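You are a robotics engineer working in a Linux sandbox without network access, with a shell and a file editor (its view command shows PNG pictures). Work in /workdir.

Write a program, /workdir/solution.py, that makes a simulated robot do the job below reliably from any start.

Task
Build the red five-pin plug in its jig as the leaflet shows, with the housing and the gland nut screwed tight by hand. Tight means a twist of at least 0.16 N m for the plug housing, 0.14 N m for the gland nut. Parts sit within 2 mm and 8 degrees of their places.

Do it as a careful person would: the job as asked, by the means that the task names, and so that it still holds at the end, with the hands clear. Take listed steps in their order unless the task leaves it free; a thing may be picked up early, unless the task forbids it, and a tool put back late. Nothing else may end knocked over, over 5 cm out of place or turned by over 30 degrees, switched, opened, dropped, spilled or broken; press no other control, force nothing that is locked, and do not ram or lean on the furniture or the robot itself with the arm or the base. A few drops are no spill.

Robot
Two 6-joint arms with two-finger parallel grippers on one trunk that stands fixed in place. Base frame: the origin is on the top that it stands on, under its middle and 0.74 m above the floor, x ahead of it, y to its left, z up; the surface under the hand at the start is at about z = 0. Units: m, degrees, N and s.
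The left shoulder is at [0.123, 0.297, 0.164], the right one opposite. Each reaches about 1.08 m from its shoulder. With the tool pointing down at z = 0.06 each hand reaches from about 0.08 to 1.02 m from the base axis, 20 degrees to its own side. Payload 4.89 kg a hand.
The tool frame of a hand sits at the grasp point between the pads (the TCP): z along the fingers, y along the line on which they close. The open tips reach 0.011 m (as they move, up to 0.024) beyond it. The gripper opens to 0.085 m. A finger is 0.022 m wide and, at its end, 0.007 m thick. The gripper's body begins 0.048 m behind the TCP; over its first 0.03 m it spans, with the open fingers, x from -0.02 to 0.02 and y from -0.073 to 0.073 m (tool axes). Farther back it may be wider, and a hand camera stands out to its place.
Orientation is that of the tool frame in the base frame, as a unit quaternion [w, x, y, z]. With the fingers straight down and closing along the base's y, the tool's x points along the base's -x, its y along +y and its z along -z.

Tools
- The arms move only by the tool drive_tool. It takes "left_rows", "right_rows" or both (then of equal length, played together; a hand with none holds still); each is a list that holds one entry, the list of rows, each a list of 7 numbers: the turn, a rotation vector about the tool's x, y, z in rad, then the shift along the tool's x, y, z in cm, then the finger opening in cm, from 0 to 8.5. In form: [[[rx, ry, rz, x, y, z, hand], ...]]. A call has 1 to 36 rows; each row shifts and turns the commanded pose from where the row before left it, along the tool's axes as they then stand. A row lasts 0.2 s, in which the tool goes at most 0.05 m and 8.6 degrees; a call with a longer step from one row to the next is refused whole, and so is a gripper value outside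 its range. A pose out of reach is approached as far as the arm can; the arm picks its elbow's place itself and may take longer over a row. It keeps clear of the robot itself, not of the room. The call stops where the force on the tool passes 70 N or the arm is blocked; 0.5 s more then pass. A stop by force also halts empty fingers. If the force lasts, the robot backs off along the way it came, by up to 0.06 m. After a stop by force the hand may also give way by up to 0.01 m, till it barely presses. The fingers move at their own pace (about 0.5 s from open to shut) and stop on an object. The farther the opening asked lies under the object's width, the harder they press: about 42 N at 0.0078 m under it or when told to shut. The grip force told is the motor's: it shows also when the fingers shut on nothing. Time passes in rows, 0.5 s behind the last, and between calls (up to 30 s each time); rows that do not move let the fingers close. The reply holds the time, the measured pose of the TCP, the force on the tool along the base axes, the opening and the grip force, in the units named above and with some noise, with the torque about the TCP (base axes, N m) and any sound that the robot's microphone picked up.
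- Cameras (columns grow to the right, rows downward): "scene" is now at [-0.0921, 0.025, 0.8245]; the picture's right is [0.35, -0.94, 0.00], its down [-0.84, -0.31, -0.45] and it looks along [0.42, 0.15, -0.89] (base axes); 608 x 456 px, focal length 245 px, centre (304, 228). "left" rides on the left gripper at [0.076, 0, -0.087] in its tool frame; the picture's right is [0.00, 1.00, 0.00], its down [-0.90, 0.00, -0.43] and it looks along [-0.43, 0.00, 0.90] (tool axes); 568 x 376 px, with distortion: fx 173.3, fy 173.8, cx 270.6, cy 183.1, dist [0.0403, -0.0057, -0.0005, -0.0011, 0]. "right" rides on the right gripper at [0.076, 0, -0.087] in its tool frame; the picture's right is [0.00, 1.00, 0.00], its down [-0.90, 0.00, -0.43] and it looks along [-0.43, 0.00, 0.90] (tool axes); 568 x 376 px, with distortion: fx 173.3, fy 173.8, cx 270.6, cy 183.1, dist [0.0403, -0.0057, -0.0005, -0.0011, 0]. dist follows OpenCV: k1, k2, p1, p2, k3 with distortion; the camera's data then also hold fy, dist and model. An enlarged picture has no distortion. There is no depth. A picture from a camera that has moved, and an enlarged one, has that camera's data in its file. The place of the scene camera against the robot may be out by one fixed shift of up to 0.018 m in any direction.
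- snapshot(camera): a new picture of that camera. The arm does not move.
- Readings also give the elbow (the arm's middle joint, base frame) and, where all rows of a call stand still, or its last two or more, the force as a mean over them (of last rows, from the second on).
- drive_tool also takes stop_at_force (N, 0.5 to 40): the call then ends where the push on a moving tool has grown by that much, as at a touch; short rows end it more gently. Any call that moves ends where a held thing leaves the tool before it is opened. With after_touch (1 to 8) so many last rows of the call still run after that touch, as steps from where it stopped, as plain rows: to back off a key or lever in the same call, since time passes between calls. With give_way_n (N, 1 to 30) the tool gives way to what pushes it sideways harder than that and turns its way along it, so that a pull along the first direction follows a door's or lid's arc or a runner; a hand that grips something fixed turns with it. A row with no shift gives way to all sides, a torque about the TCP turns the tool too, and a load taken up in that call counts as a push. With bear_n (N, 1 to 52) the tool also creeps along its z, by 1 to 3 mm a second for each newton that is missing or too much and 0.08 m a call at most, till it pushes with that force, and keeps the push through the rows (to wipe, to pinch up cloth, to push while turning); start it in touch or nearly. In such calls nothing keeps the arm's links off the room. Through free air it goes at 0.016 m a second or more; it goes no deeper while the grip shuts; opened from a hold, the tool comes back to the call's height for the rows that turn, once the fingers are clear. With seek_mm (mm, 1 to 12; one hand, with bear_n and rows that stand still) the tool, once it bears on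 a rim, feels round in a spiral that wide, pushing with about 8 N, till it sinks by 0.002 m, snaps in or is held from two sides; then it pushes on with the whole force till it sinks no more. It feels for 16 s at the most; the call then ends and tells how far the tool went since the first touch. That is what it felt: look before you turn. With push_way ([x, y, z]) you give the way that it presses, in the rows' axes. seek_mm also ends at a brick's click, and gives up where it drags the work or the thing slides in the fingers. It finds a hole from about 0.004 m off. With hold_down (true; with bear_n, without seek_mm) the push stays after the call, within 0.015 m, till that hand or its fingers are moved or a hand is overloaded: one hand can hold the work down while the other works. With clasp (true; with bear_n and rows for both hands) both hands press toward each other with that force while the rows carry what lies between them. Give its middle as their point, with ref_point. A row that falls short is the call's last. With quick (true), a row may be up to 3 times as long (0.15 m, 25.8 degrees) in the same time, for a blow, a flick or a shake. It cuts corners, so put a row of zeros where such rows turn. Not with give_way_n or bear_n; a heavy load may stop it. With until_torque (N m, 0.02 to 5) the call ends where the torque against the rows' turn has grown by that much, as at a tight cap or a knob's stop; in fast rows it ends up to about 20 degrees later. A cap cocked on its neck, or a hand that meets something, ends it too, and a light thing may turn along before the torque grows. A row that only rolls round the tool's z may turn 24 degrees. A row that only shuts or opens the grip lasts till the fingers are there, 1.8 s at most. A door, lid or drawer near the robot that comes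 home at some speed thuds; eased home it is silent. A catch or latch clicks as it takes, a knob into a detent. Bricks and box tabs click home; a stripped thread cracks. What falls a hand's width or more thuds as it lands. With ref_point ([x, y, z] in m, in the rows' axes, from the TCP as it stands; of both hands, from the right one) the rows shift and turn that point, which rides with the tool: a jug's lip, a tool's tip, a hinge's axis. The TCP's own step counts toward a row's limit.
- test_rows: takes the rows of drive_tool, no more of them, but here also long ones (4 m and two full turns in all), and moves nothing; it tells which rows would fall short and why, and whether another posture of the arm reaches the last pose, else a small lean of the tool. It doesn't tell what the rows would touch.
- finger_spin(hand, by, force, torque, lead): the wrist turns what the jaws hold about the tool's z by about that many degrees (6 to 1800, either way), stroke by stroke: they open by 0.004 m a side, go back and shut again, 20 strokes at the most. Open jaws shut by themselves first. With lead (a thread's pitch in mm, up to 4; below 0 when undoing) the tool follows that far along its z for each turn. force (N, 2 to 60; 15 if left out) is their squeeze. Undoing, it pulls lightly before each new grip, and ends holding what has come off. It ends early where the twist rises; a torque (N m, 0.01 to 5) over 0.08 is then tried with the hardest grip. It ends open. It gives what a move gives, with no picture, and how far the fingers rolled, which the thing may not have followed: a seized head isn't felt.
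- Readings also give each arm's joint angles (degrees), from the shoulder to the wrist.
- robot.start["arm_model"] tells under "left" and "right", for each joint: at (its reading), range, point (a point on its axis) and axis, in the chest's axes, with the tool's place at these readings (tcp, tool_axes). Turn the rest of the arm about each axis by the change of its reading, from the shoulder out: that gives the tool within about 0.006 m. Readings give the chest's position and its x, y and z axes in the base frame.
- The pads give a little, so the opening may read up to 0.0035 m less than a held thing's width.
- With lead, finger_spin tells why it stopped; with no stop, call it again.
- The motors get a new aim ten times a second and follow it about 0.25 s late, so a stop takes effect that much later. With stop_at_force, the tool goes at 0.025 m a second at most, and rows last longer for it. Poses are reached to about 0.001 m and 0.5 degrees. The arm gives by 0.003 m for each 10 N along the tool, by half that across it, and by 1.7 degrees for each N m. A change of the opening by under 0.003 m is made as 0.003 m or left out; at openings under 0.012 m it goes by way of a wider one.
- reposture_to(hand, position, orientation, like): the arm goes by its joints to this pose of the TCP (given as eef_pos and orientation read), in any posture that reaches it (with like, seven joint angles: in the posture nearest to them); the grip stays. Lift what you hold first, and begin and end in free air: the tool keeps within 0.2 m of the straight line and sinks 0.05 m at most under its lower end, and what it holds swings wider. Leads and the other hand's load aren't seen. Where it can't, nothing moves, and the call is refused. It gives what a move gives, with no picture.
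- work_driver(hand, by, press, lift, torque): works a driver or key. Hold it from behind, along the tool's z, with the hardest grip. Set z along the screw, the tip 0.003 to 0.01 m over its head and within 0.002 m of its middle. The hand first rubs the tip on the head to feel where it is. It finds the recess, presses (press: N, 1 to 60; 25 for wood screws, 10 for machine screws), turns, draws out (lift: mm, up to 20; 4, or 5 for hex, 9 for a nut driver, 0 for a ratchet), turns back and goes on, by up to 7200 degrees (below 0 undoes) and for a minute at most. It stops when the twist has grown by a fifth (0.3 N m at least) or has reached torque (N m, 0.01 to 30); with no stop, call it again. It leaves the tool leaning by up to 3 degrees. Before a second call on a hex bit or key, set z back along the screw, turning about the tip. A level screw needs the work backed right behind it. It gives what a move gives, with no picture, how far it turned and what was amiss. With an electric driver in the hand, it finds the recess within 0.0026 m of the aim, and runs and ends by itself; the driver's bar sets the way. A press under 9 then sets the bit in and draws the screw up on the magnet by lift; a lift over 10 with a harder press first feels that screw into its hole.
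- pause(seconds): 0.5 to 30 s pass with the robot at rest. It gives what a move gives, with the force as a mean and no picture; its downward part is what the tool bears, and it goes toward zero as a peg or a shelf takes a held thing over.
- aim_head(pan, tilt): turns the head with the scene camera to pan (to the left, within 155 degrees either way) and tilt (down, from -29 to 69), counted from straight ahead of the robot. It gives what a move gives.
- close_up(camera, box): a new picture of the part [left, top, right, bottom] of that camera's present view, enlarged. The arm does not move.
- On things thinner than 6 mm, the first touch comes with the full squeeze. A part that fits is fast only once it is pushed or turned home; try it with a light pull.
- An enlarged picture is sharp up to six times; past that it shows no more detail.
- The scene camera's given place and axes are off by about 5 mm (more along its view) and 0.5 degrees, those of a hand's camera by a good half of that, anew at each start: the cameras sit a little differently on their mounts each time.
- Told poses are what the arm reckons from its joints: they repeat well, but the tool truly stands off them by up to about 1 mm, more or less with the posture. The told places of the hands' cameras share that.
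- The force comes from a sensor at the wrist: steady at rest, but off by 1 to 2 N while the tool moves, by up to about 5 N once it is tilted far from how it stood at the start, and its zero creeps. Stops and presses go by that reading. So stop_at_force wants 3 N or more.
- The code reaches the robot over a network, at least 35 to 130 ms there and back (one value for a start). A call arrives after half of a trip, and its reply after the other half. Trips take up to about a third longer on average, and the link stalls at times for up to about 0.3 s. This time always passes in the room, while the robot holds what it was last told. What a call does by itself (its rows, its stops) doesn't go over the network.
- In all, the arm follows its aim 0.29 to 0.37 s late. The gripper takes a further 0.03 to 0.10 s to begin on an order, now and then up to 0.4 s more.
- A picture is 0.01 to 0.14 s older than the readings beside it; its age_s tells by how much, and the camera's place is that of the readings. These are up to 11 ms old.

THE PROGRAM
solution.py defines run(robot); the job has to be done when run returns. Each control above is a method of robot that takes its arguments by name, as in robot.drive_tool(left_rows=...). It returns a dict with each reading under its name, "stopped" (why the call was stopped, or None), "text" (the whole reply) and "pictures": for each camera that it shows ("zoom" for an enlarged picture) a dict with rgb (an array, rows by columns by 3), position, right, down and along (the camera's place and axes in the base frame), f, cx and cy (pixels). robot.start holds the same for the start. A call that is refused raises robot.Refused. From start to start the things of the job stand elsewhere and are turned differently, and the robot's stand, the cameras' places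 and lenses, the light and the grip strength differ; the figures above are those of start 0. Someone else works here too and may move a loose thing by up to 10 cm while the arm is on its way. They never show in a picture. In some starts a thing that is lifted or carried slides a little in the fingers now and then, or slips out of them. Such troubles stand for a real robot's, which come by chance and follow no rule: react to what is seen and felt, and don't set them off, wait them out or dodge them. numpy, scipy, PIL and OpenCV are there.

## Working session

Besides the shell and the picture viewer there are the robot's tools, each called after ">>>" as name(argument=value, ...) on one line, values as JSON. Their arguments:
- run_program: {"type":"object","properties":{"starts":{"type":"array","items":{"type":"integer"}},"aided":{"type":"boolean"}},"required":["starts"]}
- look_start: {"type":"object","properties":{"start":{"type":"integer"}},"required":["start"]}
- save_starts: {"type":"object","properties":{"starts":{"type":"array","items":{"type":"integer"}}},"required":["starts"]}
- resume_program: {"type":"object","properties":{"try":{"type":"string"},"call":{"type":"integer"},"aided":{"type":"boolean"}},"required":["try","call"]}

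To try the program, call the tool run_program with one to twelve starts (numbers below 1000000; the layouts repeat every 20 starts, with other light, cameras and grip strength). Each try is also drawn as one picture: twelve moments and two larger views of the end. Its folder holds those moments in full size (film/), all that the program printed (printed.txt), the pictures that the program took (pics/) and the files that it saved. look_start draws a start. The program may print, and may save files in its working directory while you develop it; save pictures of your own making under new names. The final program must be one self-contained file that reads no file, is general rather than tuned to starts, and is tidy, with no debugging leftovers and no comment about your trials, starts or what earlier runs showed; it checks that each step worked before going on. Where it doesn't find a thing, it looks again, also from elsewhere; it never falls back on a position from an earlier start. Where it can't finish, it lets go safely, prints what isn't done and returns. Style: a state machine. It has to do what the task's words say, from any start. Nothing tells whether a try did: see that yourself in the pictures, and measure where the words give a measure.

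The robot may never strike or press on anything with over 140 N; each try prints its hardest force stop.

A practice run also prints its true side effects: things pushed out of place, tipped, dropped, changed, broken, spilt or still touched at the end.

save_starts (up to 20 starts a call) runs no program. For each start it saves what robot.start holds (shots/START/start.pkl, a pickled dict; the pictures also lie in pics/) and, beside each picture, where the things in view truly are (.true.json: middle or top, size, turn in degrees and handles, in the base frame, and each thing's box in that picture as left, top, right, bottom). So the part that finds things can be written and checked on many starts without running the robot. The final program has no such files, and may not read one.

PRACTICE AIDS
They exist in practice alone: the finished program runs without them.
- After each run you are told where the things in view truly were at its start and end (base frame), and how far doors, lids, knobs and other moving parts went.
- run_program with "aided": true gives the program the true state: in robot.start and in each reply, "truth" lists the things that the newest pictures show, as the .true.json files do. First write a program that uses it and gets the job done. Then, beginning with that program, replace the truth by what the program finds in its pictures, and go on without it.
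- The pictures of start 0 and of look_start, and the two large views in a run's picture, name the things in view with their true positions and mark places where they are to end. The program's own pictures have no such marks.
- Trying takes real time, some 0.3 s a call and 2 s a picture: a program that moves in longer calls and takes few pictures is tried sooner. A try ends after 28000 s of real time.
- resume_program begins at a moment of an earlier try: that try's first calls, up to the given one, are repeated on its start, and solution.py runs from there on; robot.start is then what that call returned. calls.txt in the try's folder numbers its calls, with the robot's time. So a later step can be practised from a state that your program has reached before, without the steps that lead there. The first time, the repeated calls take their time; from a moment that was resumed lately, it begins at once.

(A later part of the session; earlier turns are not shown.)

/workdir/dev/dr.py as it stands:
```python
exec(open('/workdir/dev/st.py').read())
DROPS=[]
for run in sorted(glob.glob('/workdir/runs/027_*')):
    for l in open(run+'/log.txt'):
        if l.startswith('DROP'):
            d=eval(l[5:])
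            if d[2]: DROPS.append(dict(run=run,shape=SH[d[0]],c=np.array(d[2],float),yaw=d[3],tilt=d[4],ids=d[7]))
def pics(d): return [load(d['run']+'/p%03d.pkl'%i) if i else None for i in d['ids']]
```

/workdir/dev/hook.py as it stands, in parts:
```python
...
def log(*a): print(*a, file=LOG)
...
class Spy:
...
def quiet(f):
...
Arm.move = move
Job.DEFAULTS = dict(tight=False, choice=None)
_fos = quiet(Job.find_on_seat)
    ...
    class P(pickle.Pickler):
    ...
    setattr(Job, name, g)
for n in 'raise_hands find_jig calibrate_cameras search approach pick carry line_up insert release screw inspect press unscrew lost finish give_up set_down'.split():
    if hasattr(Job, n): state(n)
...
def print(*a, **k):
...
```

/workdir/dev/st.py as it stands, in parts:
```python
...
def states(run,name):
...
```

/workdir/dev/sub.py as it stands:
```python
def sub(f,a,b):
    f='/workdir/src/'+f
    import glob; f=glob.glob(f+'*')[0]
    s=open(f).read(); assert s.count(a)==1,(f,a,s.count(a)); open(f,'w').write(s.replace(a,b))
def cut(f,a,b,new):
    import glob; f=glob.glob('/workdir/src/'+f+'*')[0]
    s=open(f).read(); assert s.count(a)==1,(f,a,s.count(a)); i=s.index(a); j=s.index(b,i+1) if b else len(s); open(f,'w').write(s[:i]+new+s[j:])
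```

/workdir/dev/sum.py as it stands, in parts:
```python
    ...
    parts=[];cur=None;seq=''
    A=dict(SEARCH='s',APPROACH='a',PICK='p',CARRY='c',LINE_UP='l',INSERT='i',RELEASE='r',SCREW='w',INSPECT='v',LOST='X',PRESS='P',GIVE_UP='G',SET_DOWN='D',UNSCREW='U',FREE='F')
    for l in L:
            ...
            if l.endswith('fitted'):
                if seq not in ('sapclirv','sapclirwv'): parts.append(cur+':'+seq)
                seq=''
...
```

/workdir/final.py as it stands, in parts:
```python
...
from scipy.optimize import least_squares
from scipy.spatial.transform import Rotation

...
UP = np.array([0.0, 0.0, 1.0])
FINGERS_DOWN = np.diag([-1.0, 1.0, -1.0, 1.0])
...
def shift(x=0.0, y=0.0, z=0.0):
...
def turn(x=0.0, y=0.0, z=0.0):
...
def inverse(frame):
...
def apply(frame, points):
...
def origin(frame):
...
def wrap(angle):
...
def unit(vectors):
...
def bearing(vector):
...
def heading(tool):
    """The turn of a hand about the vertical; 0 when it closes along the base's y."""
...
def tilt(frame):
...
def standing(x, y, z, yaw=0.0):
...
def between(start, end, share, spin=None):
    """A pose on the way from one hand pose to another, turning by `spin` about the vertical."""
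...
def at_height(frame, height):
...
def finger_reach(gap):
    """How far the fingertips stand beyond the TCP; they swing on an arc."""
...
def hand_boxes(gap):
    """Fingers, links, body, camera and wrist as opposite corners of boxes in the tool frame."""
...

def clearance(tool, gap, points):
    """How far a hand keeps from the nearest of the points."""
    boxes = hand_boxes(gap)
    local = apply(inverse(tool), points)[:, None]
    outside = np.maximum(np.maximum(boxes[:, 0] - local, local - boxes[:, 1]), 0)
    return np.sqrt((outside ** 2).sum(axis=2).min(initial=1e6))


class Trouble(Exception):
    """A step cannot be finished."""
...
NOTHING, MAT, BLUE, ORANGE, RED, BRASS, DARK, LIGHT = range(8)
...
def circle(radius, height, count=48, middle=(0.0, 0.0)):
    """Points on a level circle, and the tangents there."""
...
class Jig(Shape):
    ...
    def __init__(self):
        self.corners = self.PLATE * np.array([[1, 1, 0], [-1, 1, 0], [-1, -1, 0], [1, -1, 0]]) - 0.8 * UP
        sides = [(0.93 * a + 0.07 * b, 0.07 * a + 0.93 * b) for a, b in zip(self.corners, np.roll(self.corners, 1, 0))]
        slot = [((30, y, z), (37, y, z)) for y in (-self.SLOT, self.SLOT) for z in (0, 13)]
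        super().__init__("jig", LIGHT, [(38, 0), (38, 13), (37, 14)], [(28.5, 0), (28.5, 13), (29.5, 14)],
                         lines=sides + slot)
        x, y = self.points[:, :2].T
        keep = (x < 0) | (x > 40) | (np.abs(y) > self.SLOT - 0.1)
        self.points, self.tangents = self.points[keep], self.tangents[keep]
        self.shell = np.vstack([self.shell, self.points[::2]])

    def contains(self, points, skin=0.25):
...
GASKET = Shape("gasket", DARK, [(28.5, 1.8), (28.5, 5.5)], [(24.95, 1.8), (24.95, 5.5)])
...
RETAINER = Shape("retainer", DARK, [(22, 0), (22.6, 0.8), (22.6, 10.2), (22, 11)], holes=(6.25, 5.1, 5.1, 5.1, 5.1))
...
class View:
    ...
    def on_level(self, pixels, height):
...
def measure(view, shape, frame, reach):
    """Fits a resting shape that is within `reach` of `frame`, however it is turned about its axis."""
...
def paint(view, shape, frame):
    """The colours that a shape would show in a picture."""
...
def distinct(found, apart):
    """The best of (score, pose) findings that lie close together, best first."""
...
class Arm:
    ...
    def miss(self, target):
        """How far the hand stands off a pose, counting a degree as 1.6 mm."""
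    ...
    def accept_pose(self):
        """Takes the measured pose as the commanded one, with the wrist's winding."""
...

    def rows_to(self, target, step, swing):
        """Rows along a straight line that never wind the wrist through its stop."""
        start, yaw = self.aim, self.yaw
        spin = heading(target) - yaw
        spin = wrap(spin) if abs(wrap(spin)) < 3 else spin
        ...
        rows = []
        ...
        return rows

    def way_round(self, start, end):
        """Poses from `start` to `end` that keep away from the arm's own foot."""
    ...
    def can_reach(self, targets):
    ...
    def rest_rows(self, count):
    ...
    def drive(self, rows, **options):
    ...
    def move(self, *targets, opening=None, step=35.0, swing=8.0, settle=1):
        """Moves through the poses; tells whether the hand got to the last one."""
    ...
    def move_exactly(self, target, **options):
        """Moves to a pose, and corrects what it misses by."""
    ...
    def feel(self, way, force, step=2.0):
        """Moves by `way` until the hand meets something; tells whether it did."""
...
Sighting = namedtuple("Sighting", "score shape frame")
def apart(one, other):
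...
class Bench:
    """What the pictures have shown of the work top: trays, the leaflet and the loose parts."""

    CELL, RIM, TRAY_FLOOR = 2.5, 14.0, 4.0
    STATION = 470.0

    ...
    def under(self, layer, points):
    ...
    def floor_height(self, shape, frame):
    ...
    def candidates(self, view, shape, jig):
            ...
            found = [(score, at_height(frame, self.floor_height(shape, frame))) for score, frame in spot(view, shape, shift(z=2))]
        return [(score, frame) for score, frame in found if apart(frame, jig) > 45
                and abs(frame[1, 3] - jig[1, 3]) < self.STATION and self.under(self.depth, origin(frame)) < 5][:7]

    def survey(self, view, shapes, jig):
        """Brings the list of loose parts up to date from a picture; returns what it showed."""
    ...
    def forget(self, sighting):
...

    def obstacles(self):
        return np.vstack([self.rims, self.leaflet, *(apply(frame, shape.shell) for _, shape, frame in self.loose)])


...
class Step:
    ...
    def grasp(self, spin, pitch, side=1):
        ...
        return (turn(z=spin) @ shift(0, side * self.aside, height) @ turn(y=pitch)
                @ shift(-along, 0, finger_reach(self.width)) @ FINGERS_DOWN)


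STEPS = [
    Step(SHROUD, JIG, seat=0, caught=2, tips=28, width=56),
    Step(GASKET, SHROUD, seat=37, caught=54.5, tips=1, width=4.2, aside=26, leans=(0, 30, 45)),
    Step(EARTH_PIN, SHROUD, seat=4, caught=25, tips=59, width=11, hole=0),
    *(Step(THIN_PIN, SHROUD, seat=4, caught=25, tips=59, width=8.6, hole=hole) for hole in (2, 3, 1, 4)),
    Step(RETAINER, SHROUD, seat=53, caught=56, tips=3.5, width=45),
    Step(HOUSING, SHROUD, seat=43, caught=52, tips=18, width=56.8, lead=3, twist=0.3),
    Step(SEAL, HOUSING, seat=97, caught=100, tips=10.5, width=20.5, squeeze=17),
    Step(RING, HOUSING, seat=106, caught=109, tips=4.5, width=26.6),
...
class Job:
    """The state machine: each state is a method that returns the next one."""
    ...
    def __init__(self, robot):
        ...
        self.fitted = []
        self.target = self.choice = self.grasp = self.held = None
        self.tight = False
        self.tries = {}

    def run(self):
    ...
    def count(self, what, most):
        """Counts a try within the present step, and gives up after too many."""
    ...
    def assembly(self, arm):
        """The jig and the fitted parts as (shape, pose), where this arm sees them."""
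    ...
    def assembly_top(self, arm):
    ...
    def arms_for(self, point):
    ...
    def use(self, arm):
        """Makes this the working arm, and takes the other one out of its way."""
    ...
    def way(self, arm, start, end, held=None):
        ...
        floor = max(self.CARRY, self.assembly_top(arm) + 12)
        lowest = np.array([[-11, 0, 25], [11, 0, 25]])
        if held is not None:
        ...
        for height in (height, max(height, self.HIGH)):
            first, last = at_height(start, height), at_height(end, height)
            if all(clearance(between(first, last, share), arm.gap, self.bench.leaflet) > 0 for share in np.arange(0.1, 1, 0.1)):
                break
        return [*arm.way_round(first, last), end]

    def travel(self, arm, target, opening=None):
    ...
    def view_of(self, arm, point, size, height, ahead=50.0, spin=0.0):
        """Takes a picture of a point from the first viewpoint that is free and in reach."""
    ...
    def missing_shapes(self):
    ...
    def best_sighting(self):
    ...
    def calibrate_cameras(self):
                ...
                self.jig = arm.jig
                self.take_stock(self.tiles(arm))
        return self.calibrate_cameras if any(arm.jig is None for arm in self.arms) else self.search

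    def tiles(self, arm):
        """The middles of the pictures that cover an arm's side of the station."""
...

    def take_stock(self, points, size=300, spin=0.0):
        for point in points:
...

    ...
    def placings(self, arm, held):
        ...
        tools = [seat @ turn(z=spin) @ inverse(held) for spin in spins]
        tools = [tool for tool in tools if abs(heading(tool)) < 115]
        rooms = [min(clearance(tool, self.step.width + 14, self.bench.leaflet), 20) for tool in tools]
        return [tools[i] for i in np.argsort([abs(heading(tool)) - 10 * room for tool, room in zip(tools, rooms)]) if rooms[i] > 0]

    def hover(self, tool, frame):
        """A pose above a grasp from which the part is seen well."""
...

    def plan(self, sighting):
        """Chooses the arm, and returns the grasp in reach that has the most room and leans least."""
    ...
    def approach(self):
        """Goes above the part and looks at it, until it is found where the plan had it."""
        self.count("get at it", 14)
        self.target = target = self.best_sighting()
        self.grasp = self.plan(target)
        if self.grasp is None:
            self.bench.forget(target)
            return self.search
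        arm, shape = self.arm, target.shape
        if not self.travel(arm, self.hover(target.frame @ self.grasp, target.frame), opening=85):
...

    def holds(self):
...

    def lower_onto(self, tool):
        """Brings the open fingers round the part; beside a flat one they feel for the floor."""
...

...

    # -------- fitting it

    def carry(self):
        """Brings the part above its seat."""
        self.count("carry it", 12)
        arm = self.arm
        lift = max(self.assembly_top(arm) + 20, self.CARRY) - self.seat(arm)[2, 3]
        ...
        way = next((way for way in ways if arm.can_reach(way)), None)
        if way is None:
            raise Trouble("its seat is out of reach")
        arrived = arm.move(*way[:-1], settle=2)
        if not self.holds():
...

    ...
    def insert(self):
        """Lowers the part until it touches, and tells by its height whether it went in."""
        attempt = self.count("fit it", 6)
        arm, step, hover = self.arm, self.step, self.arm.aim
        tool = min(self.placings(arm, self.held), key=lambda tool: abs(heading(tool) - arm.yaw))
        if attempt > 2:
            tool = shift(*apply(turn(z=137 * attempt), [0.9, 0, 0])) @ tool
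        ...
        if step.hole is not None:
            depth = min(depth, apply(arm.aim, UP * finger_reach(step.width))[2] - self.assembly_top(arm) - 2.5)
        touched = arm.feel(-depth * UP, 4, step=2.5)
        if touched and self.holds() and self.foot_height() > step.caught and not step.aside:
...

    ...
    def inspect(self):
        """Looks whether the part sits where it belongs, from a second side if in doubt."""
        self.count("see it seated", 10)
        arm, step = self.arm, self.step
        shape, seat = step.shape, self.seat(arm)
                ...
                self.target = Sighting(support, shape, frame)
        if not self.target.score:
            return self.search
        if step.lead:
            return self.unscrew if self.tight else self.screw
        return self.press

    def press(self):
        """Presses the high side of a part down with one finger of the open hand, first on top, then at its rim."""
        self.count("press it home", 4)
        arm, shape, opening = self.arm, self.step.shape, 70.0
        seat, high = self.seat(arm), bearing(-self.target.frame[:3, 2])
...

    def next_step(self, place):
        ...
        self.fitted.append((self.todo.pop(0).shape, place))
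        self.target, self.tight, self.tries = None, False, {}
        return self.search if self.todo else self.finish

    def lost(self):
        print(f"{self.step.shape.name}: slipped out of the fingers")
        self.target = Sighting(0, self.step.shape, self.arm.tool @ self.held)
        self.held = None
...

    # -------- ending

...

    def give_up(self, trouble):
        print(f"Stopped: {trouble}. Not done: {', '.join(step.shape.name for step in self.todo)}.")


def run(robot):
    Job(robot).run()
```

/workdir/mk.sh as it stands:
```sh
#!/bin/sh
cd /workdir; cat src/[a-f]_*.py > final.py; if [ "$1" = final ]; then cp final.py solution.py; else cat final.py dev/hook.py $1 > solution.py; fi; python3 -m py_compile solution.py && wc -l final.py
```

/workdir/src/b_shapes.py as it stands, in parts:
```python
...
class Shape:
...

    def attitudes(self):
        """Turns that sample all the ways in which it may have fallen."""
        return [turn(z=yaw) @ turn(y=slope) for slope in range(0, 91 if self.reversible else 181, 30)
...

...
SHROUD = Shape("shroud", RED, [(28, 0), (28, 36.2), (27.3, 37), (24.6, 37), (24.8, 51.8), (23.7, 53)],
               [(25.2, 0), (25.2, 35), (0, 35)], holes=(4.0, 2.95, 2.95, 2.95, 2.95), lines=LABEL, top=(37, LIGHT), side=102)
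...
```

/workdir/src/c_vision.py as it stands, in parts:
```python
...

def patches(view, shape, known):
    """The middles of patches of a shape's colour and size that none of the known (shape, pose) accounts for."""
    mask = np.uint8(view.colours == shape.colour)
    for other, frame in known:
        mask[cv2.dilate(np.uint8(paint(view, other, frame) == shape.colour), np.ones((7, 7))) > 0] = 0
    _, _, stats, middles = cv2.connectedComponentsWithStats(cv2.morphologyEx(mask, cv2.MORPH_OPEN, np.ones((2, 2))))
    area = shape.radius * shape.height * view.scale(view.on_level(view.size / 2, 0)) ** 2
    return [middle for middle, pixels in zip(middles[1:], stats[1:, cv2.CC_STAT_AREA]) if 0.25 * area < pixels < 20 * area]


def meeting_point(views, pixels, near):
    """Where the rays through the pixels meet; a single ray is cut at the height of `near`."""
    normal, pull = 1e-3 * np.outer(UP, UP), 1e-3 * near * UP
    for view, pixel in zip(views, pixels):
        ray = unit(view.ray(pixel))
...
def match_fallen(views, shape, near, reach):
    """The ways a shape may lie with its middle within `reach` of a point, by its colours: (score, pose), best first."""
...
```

```bash
cd /workdir && python3 - <<'E'
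exec(open('dev/sub.py').read())
# ---- base
sub('a_','from scipy.spatial.transform','from scipy.spatial.distance import cdist\nfrom scipy.spatial.transform')
sub('a_','''def clearance(tool, gap, points):''','''def lowest(tool, gap):
    """The height of a hand's lowest corner, with 5 mm to spare under its body."""
    boxes = hand_boxes(gap)
    heights = tool[2, 3] + (boxes * tool[2, :3]).min(axis=1).sum(axis=1)
    return min(heights[:6].min(), heights[6:].min() - 5)


def clearance(tool, gap, points):''')
# ---- shapes
sub('b_','''        self.shell = np.vstack([self.shell, self.points[::2]])
''','''        plate = [(x, y, 0) for x, y in product(np.linspace(-self.PLATE, self.PLATE, 14), repeat=2)]
        self.shell = np.vstack([self.shell, self.points[::2], plate])
''')
sub('b_','''    def attitudes(self):
        """Turns''','''    def resting(self, slope):
        """Its pose on a floor, tilted by `slope` about y, with its middle over the origin."""
        frame = turn(y=slope) @ shift(*-self.middle)
        return shift(z=-apply(frame, self.points)[:, 2].min()) @ frame

    def attitudes(self):
        """Turns''')
# ---- vision
cut('c_','def patches(','def meeting_point','''def patches(view, shape, known):
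    """Patches of a shape's colour and size that none of the known (shape, pose) accounts for: (middle, breadth)."""
    expected = np.zeros_like(view.colours)
    for other, frame in known:
        image = paint(view, other, frame)
        expected[image > 0] = image[image > 0]
    mask = np.uint8(view.colours == shape.colour) > cv2.dilate(np.uint8(expected == shape.colour), np.ones((7, 7)))
    _, _, stats, middles = cv2.connectedComponentsWithStats(cv2.morphologyEx(np.uint8(mask), cv2.MORPH_OPEN, np.ones((2, 2))))
    scale = view.scale(view.on_level(view.size / 2, 0))
    return [(middle, max(width, height) / scale) for middle, (_, _, width, height, area) in zip(middles[1:], stats[1:])
            if 0.35 < area / (shape.radius * shape.height * scale ** 2) < 20]


''')
# ---- arm
sub('d_','''    def rows_to(self''','''    def room(self, tool, gap, points):
        """How far the hand and the wrist's three housings keep from the points, and these from the work top."""
        last = apply(tool, -242 * UP)
        away = last[:2] - self.foot
        offset = np.degrees(np.arcsin(min(134 / np.linalg.norm(away), 1)))
        across = turn(z=bearing(away) + self.sign * offset)[:3, 1]
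        second = last + 100 * unit(np.cross(across, tool[:3, 2]))
        wrist = np.array([last, second, second + self.sign * 127 * across])
        return min(clearance(tool, gap, points), cdist(wrist, points).min(initial=wrist[:, 2].min()) - 70)

    def rows_to(self''')
# ---- bench
sub('e_','''    CELL, RIM, TRAY_FLOOR = 2.5, 14.0, 4.0
''','''    CELL, RIM, TRAY_FLOOR, HOLDER = 2.5, 14.0, 4.0, 28.0
''')
sub('e_','''        return [(score, frame) for score, frame in found if apart(frame, jig) > 45
                and abs(frame[1, 3] - jig[1, 3]) < self.STATION and self.under(self.depth, origin(frame)) < 5][:7]
''','''        return [(score, frame) for score, frame in found if apart(frame, jig) > 45 and self.covers(origin(frame), jig)][:7]

    def covers(self, point, jig):
        """Whether a point is on this station, before the leaflet."""
        return abs(point[1] - jig[1, 3]) < self.STATION and self.under(self.depth, point) < 5

    def leads(self, view, shape, assembly):
        """Points where a part may lie in any attitude, on the work top or on the assembly; the likeliest first."""
        jig, top = assembly[0][1], max(frame[2, 3] + other.height for other, frame in assembly)
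        known = [(other, frame) for score, other, frame in self.loose if score > 1.8 and (other is not shape or isinstance(shape, Pin))]
        found = []
        for middle, breadth in patches(view, shape, assembly + known):
            low, high = (view.on_level(middle, height + min(shape.radius, shape.height / 2)) for height in (2, top))
            for point in (low, high) if apart(shift(*high), jig) < 35 else (low,):
                if self.covers(point, jig):
                    score, frame = match_fallen([view], shape, point, breadth / 3)[0]
                    found.append((score, shift(*apply(frame, shape.middle))))
        return [origin(frame) for score, frame in distinct(found, 8) if score > 0.45][:3]

    def free_spots(self, jig):
        """The points of the mat near the jig that are farthest from everything else."""
        room = self.CELL * cv2.distanceTransform(np.uint8(self.floor == MAT), cv2.DIST_L2, 5)[::4, ::4]
        cells = self.cells[::4, ::4]
        near = (room > 45) & (cells[..., 0] > 100) & (np.abs(cells - origin(jig))[..., :2] < [200, 330]).all(axis=-1)
        spots = distinct([(free, shift(*cell)) for free, cell in zip(room[near], cells[near])], 60)
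        return [origin(frame) for _, frame in spots[:12]]
''')
sub('e_','''    def obstacles(self):
        return''','''    def ground(self, point, jig):
        """All that is not mat, away from a point: as high as the pin holder, and as the leaflet at the next stations."""
        cells, floor = self.cells[::5, ::5], self.floor[::5, ::5]
        distance = np.linalg.norm((cells - point)[..., :2], axis=-1)
        cells = cells[(floor != MAT) & (floor != NOTHING) & (distance > 50) & (distance < 350)] + self.HOLDER * UP
        fence = product(range(0, 800, 25), jig[1, 3] + np.array([-1, 1]) * (self.STATION + 100), range(0, 250, 40))
        return np.vstack([cells, list(fence)])

    def obstacles(self):
        return''')
# ---- job
sub('f_','''                @ shift(-along, 0, finger_reach(self.width)) @ FINGERS_DOWN)

''','''                @ shift(-along, 0, finger_reach(self.width)) @ FINGERS_DOWN)

    def grips(self, pitch):
        """Hand poses in the part's frame that hold it on its waist with some point of the pads, the firmest first."""
        low, high = self.shape.waist
        heights = dict.fromkeys([(low + high) / 2, max((low + high) / 2, high - 5)])
        return [shift(0, side * self.aside, height) @ turn(y=pitch) @ shift(-along, 0, finger_reach(self.width) - depth) @ FINGERS_DOWN
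                for along, depth in ((0, 10), (5, 6), (-5, 6), (0, 3), (8.5, 2.5), (-8.5, 2.5))
                for height in heights for side in ((1, -1) if self.aside else (1,))]

''')
sub('f_','seat=4, caught=25, tips=59, width=11','seat=4, caught=38, tips=59, width=11')
sub('f_','seat=4, caught=25, tips=59, width=8.6','seat=4, caught=38, tips=59, width=8.6')
sub('f_','''        self.target = self.choice = self.grasp = self.held = None
        self.tight = False
        self.tries = {}
''','''        self.target = self.choice = self.grasp = None
        self.held = self.place = None
        self.begin_step()

    def begin_step(self):
        self.tries, self.tight = {}, False
        self.last_seen, self.fallen, self.viewpoints, self.leads = None, False, [], []
''')
cut('f_','''        lowest = np.array([[-11, 0, 25]''','''        return [*arm.way_round''','''        load = np.zeros((1, 3)) if held is None else apply(held, self.step.shape.shell)
        frames = [between(start, end, share) for share in np.linspace(0, 1, 11)]
        hang = max(frame[2, 3] - min(lowest(frame, 12), apply(frame, load)[:, 2].min()) for frame in frames)
        height = max(start[2, 3], end[2, 3], floor + hang)
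        if any(arm.room(at_height(frame, height), arm.gap, self.bench.leaflet) <= 0 for frame in frames[1:-1]):
            height = max(height, self.HIGH)
        first, last = at_height(start, height), at_height(end, height)
''')
sub('f_','''        return [*arm.way_round(first, last), end]''','''        return [*arm.way_round(at_height(start, height), at_height(end, height)), end]''')
sub('f_','''        first, last = at_height(start, height), at_height(end, height)
''','')
sub('f_','''                self.take_stock(self.tiles(arm))
''','''                for point in self.tiles(arm):
                    self.take_stock(point, 300)
''')
cut('f_','    def take_stock(','    def hover(','''    def take_stock(self, point, size, spin=0.0):
        view = self.view_of(self.arms_for(point)[0], point, size, min(size + 10, 340), spin=spin)
        if view:
            self.bench.survey(view, self.missing_shapes(), self.jig)
        return view

    # -------- fetching a part

    def plan_search(self):
        """Where to look: where the part was last, among the parts like it, and all over the station."""
        attempt = self.count("find it", 12)
        views = [(point, 300) for arm in self.arms for point in self.tiles(arm)]
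        alike = [origin(frame) for _, shape, frame in self.bench.loose if shape.colour == self.step.shape.colour == BRASS]
        if alike:
            views.insert(0, (np.median(alike, axis=0) + 50 * UP, 130))
        if self.last_seen is not None:
            views = [(self.last_seen, 330)] + sorted(views, key=lambda view: np.linalg.norm(view[0] - self.last_seen))
        return [(*view, (0, 60, -60)[(attempt - 1) % 3]) for view in views]

    def search(self):
        """Looks for the present part, a picture at a time; after one round also for one that has fallen over."""
        if self.leads:
            return self.examine
        if self.best_sighting():
            self.viewpoints = []
            return self.approach
        self.viewpoints = self.viewpoints or self.plan_search()
        view = self.take_stock(*self.viewpoints.pop(0))
        if view and self.fallen:
            self.leads = self.bench.leads(view, self.step.shape, self.assembly(self.arm))
        self.fallen = self.fallen or not (self.viewpoints or self.best_sighting())
        return self.search

    def placings(self, arm, held):
        """Hand poses that put the held part on its seat, the easiest first."""
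        seat = self.seat(arm)
        tool = seat @ inverse(held)
        spins = [0] if self.step.shape.keyed else [yaw - heading(tool) for yaw in self.HEADINGS]
        tools = [seat @ turn(z=spin) @ inverse(held) for spin in spins]
        obstacles = np.vstack([self.bench.obstacles(), self.bench.ground(origin(seat), self.jig)])
        return self.roomiest(arm, [tool for tool in tools if abs(heading(tool)) < 115], obstacles)

    def roomiest(self, arm, tools, obstacles):
        """Those of the hand poses that are free, the easiest first."""
        rooms = [min(arm.room(tool, self.step.width + 14, obstacles), 20) for tool in tools]
        order = np.argsort([abs(heading(tool)) - 10 * room for tool, room in zip(tools, rooms)])
        return [tools[index] for index in order if rooms[index] > 0]

''')
sub('f_','''        self.count("get at it", 14)
        self.target = target = self.best_sighting()
        self.grasp = self.plan(target)
        if self.grasp is None:
            self.bench.forget(target)
            return self.search
''','''        self.count("get at it", 20)
        self.target = target = self.best_sighting()
        self.last_seen = origin(at_height(target.frame, 0))
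        self.grasp = self.plan(target)
        if self.grasp is None:
            return self.doubt()
''')
cut('f_','    def lower_onto(','    # -------- fitting it','''    def lower_onto(self, tool, on_floor):
        """Brings the open fingers round the part; where they come close to the floor, they feel for it."""
        arm = self.arm
        way = origin(tool) - origin(arm.aim)
        if not on_floor:
            return not arm.feel(way, 6, step=4) and arm.miss(tool) < 3
        if arm.feel(way - 6 * unit(way), 6, step=4):
            return False
        if arm.feel((6 + on_floor) * unit(way), 3, step=1.2):
            return arm.tool[2, 3] < tool[2, 3] + 1.5 and arm.move(shift(*-unit(way)) @ arm.aim)
        return arm.miss(tool) < 3 + min(on_floor, 2)

    def take(self, tool, above, on_floor):
        """Goes down from above and grips; backs out again unless the fingers shut on the part's width."""
        arm, step = self.arm, self.step
        self.count(self.choice, 8)
        arm.move_exactly(above, opening=step.width + 14, settle=2)
        if self.lower_onto(tool, on_floor) and abs(arm.grip(step.squeeze) - step.width) < 2.2:
            self.bench.forget(self.target)
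            self.place = tool
            return True
        arm.grip(step.width + 14)
        arm.move(above)
        return False

    def pick(self):
        attempt = self.count("pick it up", 12)
        tool = self.target.frame @ self.grasp
        if self.take(tool, at_height(tool, self.arm.aim[2, 3]), 7 * (self.step.tips < 2)):
            self.held = inverse(self.grasp)
            return self.carry
        return self.approach if attempt % 3 else self.doubt()

    # -------- recovering a part that has fallen

    def doubt(self):
        """Has the part that was aimed at looked at closely."""
        self.bench.forget(self.target)
        self.leads = [apply(self.target.frame, self.step.shape.middle)]
        return self.examine

    def let_go_at(self, point):
        """Forgets where the present part is, but for a guess."""
        self.held, self.last_seen, self.fallen, self.viewpoints = None, point * [1, 1, 0], True, []
        self.bench.loose = [sighting for sighting in self.bench.loose if sighting.shape is not self.step.shape]

    def lost(self):
        print(f"{self.step.shape.name}: slipped out of the fingers")
        arm = self.arm
        arm.accept_pose()
        self.let_go_at((origin(self.place) + 2 * origin(arm.aim)) / 3)
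        return self.inspect if apart(arm.aim, self.jig) < 60 else self.search

    def examine(self):
        """Looks from three sides at what may be the part, and finds how it lies."""
        self.count("make it out", 30)
        point, shape = self.leads.pop(0), self.step.shape
        size, height = max(2 * shape.radius, shape.height) + 60, max(100, self.assembly_top(self.arm) + 50 - point[2])
        arm = self.arms_for(point)[0]
        views = [self.view_of(arm, point, size, height, ahead, spin) for ahead, spin in ((0, 60), (100, 0), (0, -60))]
        views = [view for view in views if view]
        found = fit_fallen(views, shape, point, self.assembly(arm)) if len(views) > 1 else Sighting(0, shape, None)
        if found.score < 1.5:
            return self.search
        middle = shift(*apply(found.frame, shape.middle))
        self.bench.loose = [other for other in self.bench.loose if apart(other.frame, middle) > other.shape.radius]
        self.target, self.leads, self.viewpoints = found, [], []
        floor = self.bench.floor_height(shape, found.frame)
        if tilt(found.frame) < 6 and abs(found.frame[2, 3] - floor) < 3 and apart(found.frame, self.jig) > 45:
            upright = Sighting(3, shape, measure(views[-1], shape, standing(*origin(middle)[:2], floor), 2.0)[0])
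            if self.plan(upright) is not None:
                self.bench.loose.insert(0, upright)
                return self.approach
        return self.retrieve

    def rescues(self, frame):
        """Grasps for a part in any attitude, each with the tilt at which it can be set down: the best first."""
        step, shape = self.step, self.step.shape
        obstacles = np.vstack([self.obstacles(self.arm), self.bench.ground(origin(frame), self.jig)])
        floor = apply(frame, np.vstack([circle(shape.radius, height)[0] for height in shape.waist]))[:, 2].min()
        options = []
        for spin, pitch in product(range(0, 360, 15), range(-180, 180, 10)):
            hand = frame @ turn(z=spin) @ turn(y=pitch) @ FINGERS_DOWN
            roll, lean = abs(np.degrees(np.arcsin(hand[2, 1]))), 180 - tilt(hand)
            if roll > 32 or lean > 76 or abs(heading(hand)) > 112:
                continue
            for (rank, grip), arm in product(enumerate(step.grips(pitch)), self.arms):
                tool = frame @ turn(z=spin) @ grip
                slopes = [slope for slope in (0, shape.side, -shape.side, 180) if abs(wrap(pitch + slope)) < 76 and (
                    lowest(shape.resting(slope) @ grip, step.width) > -1.5 or isinstance(shape, Pin) and not slope)]
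                room = arm.room(tool, step.width + 14, obstacles) if slopes and lowest(tool, step.width) > floor + 0.5 else 0
                choice = (arm.side, round(heading(tool) / 40), round(pitch / 40), round(spin / 20))
                cost = (15 * max(0, 5 - room) + lean ** 2 / 150 + roll + abs(heading(tool)) / 10 + 3 * rank
                        + 15 * self.arms_for(origin(frame)).index(arm) + 30 * self.tries.get(choice, 0))
                options += [(cost + wrap(pitch + slope) ** 2 / 150 + abs(slope), choice, arm, tool, grip, slope)
                            for slope in slopes if room > 0.5]
        return [option[1:] for option in sorted(options, key=lambda option: option[0])]

    def resting_places(self, arm, grip, slope):
        """Hand poses that set the part down on free mat; a pin cannot stand there, and goes to its seat."""
        shape = self.step.shape
        if isinstance(shape, Pin) and not slope:
            return self.placings(arm, inverse(grip))[:4]
        places = []
        for spot_ in self.bench.free_spots(self.jig):
            obstacles = np.vstack([self.obstacles(arm), self.bench.ground(spot_, self.jig)])
            tools = [standing(*spot_, yaw) @ shape.resting(slope) @ grip for yaw in range(-90, 91, 30)]
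            places += self.roomiest(arm, tools, obstacles)[:1]
        return sorted(places, key=lambda tool: apart(tool, self.jig) - min(np.linalg.norm(origin(tool)[:2] - arm.foot), 400))[:4]

    def retrieve(self):
        """Takes the fallen part with a leaning hand, so that turning the hand sets it upright, or nearer to that."""
        self.count("retrieve it", 10)
        shape, axis = self.step.shape, self.target.frame[:3, 2]
        middle = apply(self.target.frame, shape.middle)
        frame = standing(*middle, bearing(axis)) @ turn(y=tilt(self.target.frame)) @ shift(*-shape.middle)
        frame = shift(z=max(0, self.bench.floor_height(shape, shift(*middle)) - apply(frame, shape.points)[:, 2].min())) @ frame
        tried = set()
        for self.choice, arm, tool, grip, slope in self.rescues(frame):
            if (self.choice, slope) in tried:
                continue
            tried.add((self.choice, slope))
            above = shift(*(shape.radius + 25) * unit(UP - tool[2, 1] * tool[:3, 1])) @ tool
            self.use(arm)
            way_in = [*self.way(arm, arm.aim, above), tool]
            places = self.resting_places(arm, grip, slope) if arm.can_reach(way_in) else []
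            place = next((place for place in places if arm.can_reach(way_in + self.way(arm, tool, place, inverse(grip)))), None)
            if place is None:
                continue
            if not (self.travel(arm, above, opening=85) and self.take(tool, above, 1.0)):
                break
            self.held = inverse(arm.tool) @ tool @ inverse(grip)
            if isinstance(shape, Pin) and not slope:
                return self.carry
            self.place = place
            return self.set_down
        self.let_go_at(middle)
        return self.search

    def set_down(self):
        """Sets the held part down at the place chosen for that, or else where it came from, and lets go."""
        arm, step, place = self.arm, self.step, self.place
        above = shift(z=45 if isinstance(step.shape, Pin) else 12) @ place
        arm.move(*self.way(arm, arm.aim, above, self.held), settle=2)
        if not self.holds():
            return self.lost
        arm.feel(origin(place) - 3 * UP - origin(arm.aim), 4, step=2)
        point = apply(arm.tool @ self.held, step.shape.middle)
        arm.grip(step.width + 14)
        arm.move(shift(z=step.shape.radius + 40) @ arm.aim)
        self.let_go_at(point)
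        return self.search

''')
sub('f_','''        self.count("carry it", 12)
''','''        self.count("carry it", 20)
''')
sub('f_','''        if way is None:
            raise Trouble("its seat is out of reach")
''','''        if way is None:
            return self.set_down
''')
sub('f_','''        attempt = self.count("fit it", 6)
''','''        attempt = self.count("fit it", 12)
''')
sub('f_','''        tool = min(self.placings(arm, self.held), key=lambda tool: abs(heading(tool) - arm.yaw))
''','''        tool = min(self.placings(arm, self.held), key=lambda tool: abs(heading(tool) - arm.yaw), default=None)
        if tool is None or attempt % 6 == 0:
            return self.set_down
''')
sub('f_','''            depth = min(depth, apply(arm.aim, UP * finger_reach(step.width))[2] - self.assembly_top(arm) - 2.5)
''','''            tips = apply(arm.aim, [(x, 0, finger_reach(step.width)) for x in (-11, 11)])
            depth = min(depth, tips[:, 2].min() - self.assembly_top(arm) - 2.5)
''')
sub('f_','''        self.count("see it seated", 10)
''','''        self.count("see it seated", 20)
''')
sub('f_','''        if not self.target.score:
            return self.search
        if step.lead:
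            return self.unscrew if self.tight else self.screw
        return self.press
''','''        if not self.target.score:
            self.let_go_at(origin(seat))
            return self.search
        if self.tight:
            return self.unscrew
        if step.lead:
            return self.screw if tilt(self.target.frame) < 8 else self.doubt()
        return self.press if self.count("press it home", 9) % 4 else self.doubt()
''')
sub('f_','''        self.count("press it home", 4)
''','')
sub('f_','''        self.target, self.tight, self.tries = None, False, {}
''','''        self.begin_step()
''')
cut('f_','''    def lost(self):
        print(f"{self.step.shape.name}: slipped out of the fingers")
        self.target''','    # -------- ending','')
cut('f_','    def give_up(','\n\ndef run','''    def give_up(self, trouble):
        """Puts down what is held, takes the hand away and tells what is left to do."""
        try:
            if self.held is not None:
                self.set_down()
            if self.arm:
                self.arm.move(at_height(self.arm.aim, self.HIGH), opening=85)
        except self.robot.Refused as refusal:
            print(f"The hand could not be taken away: {refusal}")
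        print(f"Stopped: {trouble}. Not done: {', '.join(step.shape.name for step in self.todo)}.")
''')
s=open('dev/hook.py').read()
s=s.replace("give_up set_down'","give_up set_down examine retrieve'")
s=s.replace("Job.DEFAULTS = dict(tight=False, choice=None)","""Job.DEFAULTS = dict(tight=False, choice=None, place=None, last_seen=None, fallen=False, viewpoints=[], leads=[])
_ff = quiet(fit_fallen)
def fit_fallen(views, shape, *a):
    r = _ff(views, shape, *a); log('      fallen %.2f' % r.score, apply(r.frame, shape.middle), 'tilt %.1f toward %.0f' % (tilt(r.frame), bearing(r.frame[:3, 2]))); return r
_leads = Bench.leads
def leads(self, *a):
    r = _leads(self, *a); log('      leads', np.array(r).round().tolist()); return r
Bench.leads = leads
def hd(t): return '%s h %.0f pitch %.0f roll %.0f' % (origin(t), heading(t), np.degrees(np.arcsin(-t[2, 0] * -1)), np.degrees(np.arcsin(t[2, 1])))
_take = Job.take
def take(self, tool, *a):
    log('      take', self.arm.side, hd(tool), 'shorts', G.pop('short', 0)); return _take(self, tool, *a)
Job.take = take
_sd = Job.set_down
def sd(self):
    f = self.place @ self.held; log('      place', hd(self.place), 'part tilt %.0f' % tilt(f)); return _sd(self)
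Job.set_down = sd""")
open('dev/hook.py','w').write(s)
s=open('dev/sum.py').read()
s=s.replace("FREE='F'","EXAMINE='e',RETRIEVE='R'").replace("if seq not in ('sapclirv','sapclirwv')","if seq not in ('sapclirv','sapclirwv','sapcwv')")
open('dev/sum.py','w').write(s)
E
cat > dev/force.py <<'E'
def _carry(self):
    arm = self.arm
    seed = int(abs(self.robot.start['left_eef_pos'][0] * 1e4 + self.robot.start['pictures']['scene']['f'] * 100))
    rnd = G.setdefault('rnd', np.random.default_rng(seed))
    n = len(self.fitted)
    if G.get('step') == n or rnd.random() > DROP[n]: G['step'] = n; return _real_carry(self)
    G['step'] = n; shape = self.step.shape
    lift = max(self.assembly_top(arm) + 20, self.CARRY) - self.seat(arm)[2, 3]
    way = self.way(arm, arm.aim, shift(z=lift) @ self.placings(arm, self.held)[0], self.held)
    if rnd.random() < TUMBLE and shape not in (GASKET, RETAINER) and not isinstance(shape, Pin):
        p = between(way[0], way[-1], rnd.uniform(0.3, 0.7))
        arm.move(way[0], shift(z=25) @ p @ turn(y=rnd.choice([-40, 40]), x=rnd.uniform(-30, 30))); arm.grip(85)
        arm.move(shift(z=25) @ p)
    else:
        rows = [row for t in way for row in arm.rows_to(t, 35, 8)] + arm.rest_rows(2)
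        k = int(rnd.integers(3, len(rows) - 1)); arm.opening = 85
        rows = rows[:k + 2]
        for r in rows[k:]: r[6] = 8.5
        arm.drive(rows); arm.accept_pose()
    arm.grip(self.step.squeeze); log('FORCED drop')
    return self.lost
DROP = [.8, .6, .6, .3, .3, .3, .3, .6, .8, .6, .6, .8]; TUMBLE = .5
_real_carry = Job.carry; Job.carry = _carry
E
./mk.sh dev/force.py; python3 -m pyflakes final.py 2>/dev/null | head
```

```text
1563 final.py
```

```bash
cd /workdir && cat > dev/t18.py <<'E'
exec(open('/workdir/dev/dr.py').read())
Job.DEFAULTS = dict(tight=False, choice=None, place=None, last_seen=None, fallen=False, viewpoints=[], leads=[])
def hd(t): return '%s h%.0f p%.0f r%.0f' % (origin(t).round().astype(int), heading(t), np.degrees(np.arcsin(t[2, 0])), np.degrees(np.arcsin(t[2, 1])))
from multiprocessing import Pool
def one(i):
    d=DROPS[i]; sh=d['shape']; V=pics(d)
    jobs=[j for j,p in states(d['run'].split('/')[-1],'PICK') if j.step.shape is sh]; j=jobs[0]
    j.bench.loose=[s for s in j.bench.loose if s.shape is not sh or isinstance(sh,Pin)]
    j.fitted=j.fitted if j.fitted else [(SHROUD,np.eye(4))]*isinstance(sh,Pin)
    f=fit_fallen(V[2:],sh,d['c'],[]).frame
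    middle=apply(f,sh.middle); frame = standing(*middle, bearing(f[:3,2])) @ turn(y=tilt(f)) @ shift(*-sh.middle)
    frame = shift(z=max(0, j.bench.floor_height(sh, shift(*middle)) - apply(frame, sh.points)[:, 2].min())) @ frame
    t=time.time(); R=j.rescues(frame); t1=time.time()-t; out='%d %s %d u%.0f n%d %.0fs'%(i,sh.name[:6],d['tilt'],bearing(f[:3,2]),len(R),t1)
    for k,(choice,arm,tool,grip,slope) in enumerate(R[:30]):
        t=time.time(); P=j.resting_places(arm,grip,slope)
        if P: out+=' #%d %s %s slope %d -> %s %.1fs'%(k,arm.side[0],hd(tool),slope,hd(P[0]),time.time()-t); break
    return out
cv2.setNumThreads(1)
for o in Pool(2).map(one,[int(a) for a in sys.argv[1:]]): print(o)
E
OMP_NUM_THREADS=1 python3 dev/t18.py 0 2 3 5 7 10 11 14 15 21 22 26 37 38 39 42 49 53 55 56 57 67
```

```text
0 shroud 101 u-7 n190 11s #0 l [364 368  50] h-7 p-0 r0 slope 102 -> [434 170  46] h0 p2 r0 0.7s
2 earth  87 u95 n100 3s #0 r [188 216  28] h95 p41 r0 slope 0 -> [268 161  80] h-30 p-50 r0 0.1s
3 thin p 86 u54 n2 1s #0 r [126 133  53] h54 p-5 r0 slope 88 -> [435 170  26] h0 p-2 r0 0.8s
5 thin p 75 u-15 n0 2s
7 housin 115 u117 n1084 13s #0 l [298 365  46] h-63 p-5 r0 slope -115 -> [434 170  42] h0 p-5 r0 0.5s
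10 gland  90 u-106 n1119 10s #0 l [192 347  41] h74 p-30 r0 slope 0 -> [420 187  21] h90 p60 r0 0.5s
11 cable  180 u-63 n244 21s #0 r [ 488 -108   31] h-18 p0 r0 slope 0 -> [ 330 -110   26] h-30 p0 r0 0.8s
14 shroud 103 u145 n824 11s #0 r [391  41  41] h-35 p-33 r0 slope 0 -> [420 199  22] h90 p70 r0 0.7s
15 gasket 154 u77 n501 14s #0 r [310  10  59] h3 p6 r-23 slope 0 -> [420  -6  23] h0 p0 r0 0.7s
21 retain 22 u-85 n426 5s #0 r [322 -75  31] h95 p-12 r0 slope 0 -> [415  20  26] h0 p10 r0 0.6s
22 housin 115 u46 n1654 9s #0 r [181  -5  42] h46 p5 r0 slope 115 -> [406  20  42] h0 p5 r0 0.6s
26 earth  87 u-114 n10 2s #0 l [216 168  31] h66 p-15 r0 slope 0 -> [199  80  73] h-60 p70 r0 0.1s
37 housin 115 u-155 n444 10s #0 l [251 315  50] h25 p-45 r0 slope 0 -> [ 387 -150   24] h-30 p70 r0 0.5s
38 cable  95 u-20 n218 3s #0 r [303 -62  37] h-19 p6 r15 slope 90 -> [348  80  33] h0 p10 r0 0.6s
39 clamp  90 u-163 n358 4s #0 r [138 100  29] h17 p-17 r0 slope 0 -> [ 383 -148   17] h-30 p70 r0 0.7s
42 gasket 25 u-114 n343 13s #0 l [245 194  31] h80 p-14 r-6 slope 0 -> [405 106  25] h0 p10 r0 0.6s
49 housin 115 u-4 n1372 10s #0 l [219 259  46] h-4 p5 r0 slope 115 -> [396  80  42] h0 p5 r0 0.6s
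53 cable  90 u59 n204 3s #0 r [ 255 -174   29] h59 p-3 r0 slope 90 -> [415 -23  29] h30 p0 r0 0.7s
55 gland  160 u18 n1228 15s #0 l [343 171  39] h4 p32 r5 slope 90 -> [420  -4  28] h-90 p-40 r0 0.8s
56 shroud 165 u9 n1286 20s #0 l [303 216  52] h-5 p34 r4 slope 102 -> [397 -10  40] h0 p-28 r0 0.6s
57 gasket 41 u50 n400 11s #0 r [156 -55  46] h62 p38 r10 slope 0 -> [402  16  24] h0 p0 r0 0.6s
67 gland  90 u136 n308 5s #0 l [266 297  41] h-44 p-28 r0 slope 0 -> [ 505 -249   27] h-30 p60 r0 0.5s
```

```bash
cd /workdir && python3 - <<'E'
exec(open('dev/sub.py').read())
sub('b_','plate = [(x, y, 0) for','plate = [(x, y, -2) for')
sub('f_','''        return self.roomiest(arm, [tool for tool in tools if abs(heading(tool)) < 115], obstacles)
''','''        return self.roomiest(arm, tools, obstacles)
''')
sub('f_','''        rooms = [min(arm.room(tool, self.step.width + 14, obstacles), 20) for tool in tools]
''','''        tools = [tool for tool in tools if abs(heading(tool)) < 115]
        rooms = [min(arm.room(tool, self.step.width + 14, obstacles), 20) for tool in tools]
''')
cut('f_','    def resting_places(','    def retrieve','''    def resting_places(self, arm, grip, slope):
        """Hand poses that set the part down on free mat, where one that lies can be stood up from. Pins go to their seat."""
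        step, shape = self.step, self.step.shape
        if isinstance(shape, Pin) and not slope:
            return self.placings(arm, inverse(grip))[:4]
        standing_up = [turn(z=90 - 90 * sign) @ step.grips(12.5 - sign * slope / 2)[0] for sign in (1, -1)]
        places = []
        for point in self.bench.free_spots(self.jig):
            obstacles = np.vstack([self.obstacles(arm), self.bench.ground(point, self.jig)])
            frames = [standing(*point, yaw) @ shape.resting(slope) for yaw in range(-90, 91, 30)]
            frames = [frame for frame in frames if slope in (0, 180) or self.roomiest(arm, frame @ standing_up, obstacles)]
            places += self.roomiest(arm, [frame @ grip for frame in frames], obstacles)[:1]
        return sorted(places, key=lambda tool: apart(tool, self.jig) - min(np.linalg.norm(origin(tool)[:2] - arm.foot), 400))[:4]

''')
sub('f_','room = arm.room(tool, step.width + 14, obstacles) if slopes','room = arm.room(tool, step.width + 9, obstacles) if slopes')
sub('f_','def take(self, tool, above, on_floor):','def take(self, tool, above, spare, on_floor):')
sub('f_','''        arm.move_exactly(above, opening=step.width + 14, settle=2)
''','''        arm.move_exactly(above, opening=step.width + spare, settle=2)
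''')
sub('f_','''        arm.grip(step.width + 14)
        arm.move(above)
''','''        arm.grip(step.width + spare)
        arm.move(above)
''')
sub('f_','self.arm.aim[2, 3]), 7 * (self.step.tips < 2))','self.arm.aim[2, 3]), 14, 7 * (self.step.tips < 2))')
sub('f_','self.take(tool, above, 1.0)','self.take(tool, above, 9, 1.0)')
E
OMP_NUM_THREADS=1 python3 dev/t18.py 0 3 5 7 22 26 49 53; ./mk.sh dev/force.py
```

```text
0 shroud 101 u-7 n226 10s #0 l [361 369  51] h-7 p-10 r0 slope 102 -> [420 159  47] h-90 p-8 r0 1.2s
3 thin p 86 u54 n4 1s #0 r [126 133  53] h54 p-5 r0 slope 88 -> [420 115  26] h90 p-2 r0 1.1s
5 thin p 75 u-15 n0 2s
7 housin 115 u117 n1588 12s #0 l [298 365  46] h-63 p-5 r0 slope -115 -> [432 163  42] h-30 p-5 r0 0.9s
22 housin 115 u46 n1630 9s #0 r [181  -5  42] h46 p5 r0 slope 115 -> [420   6  42] h90 p5 r0 0.8s
26 earth  87 u-114 n20 2s #0 l [216 168  31] h66 p-15 r0 slope 0 -> [199  80  73] h-60 p70 r0 0.1s
49 housin 115 u-4 n1384 10s #0 l [219 259  46] h-4 p5 r0 slope 115 -> [410  66  42] h90 p5 r0 0.9s
53 cable  90 u59 n186 3s #0 r [ 254 -177   27] h59 p-13 r0 slope 90 -> [420 -11  27] h-90 p-10 r0 1.2s
1566 final.py
```

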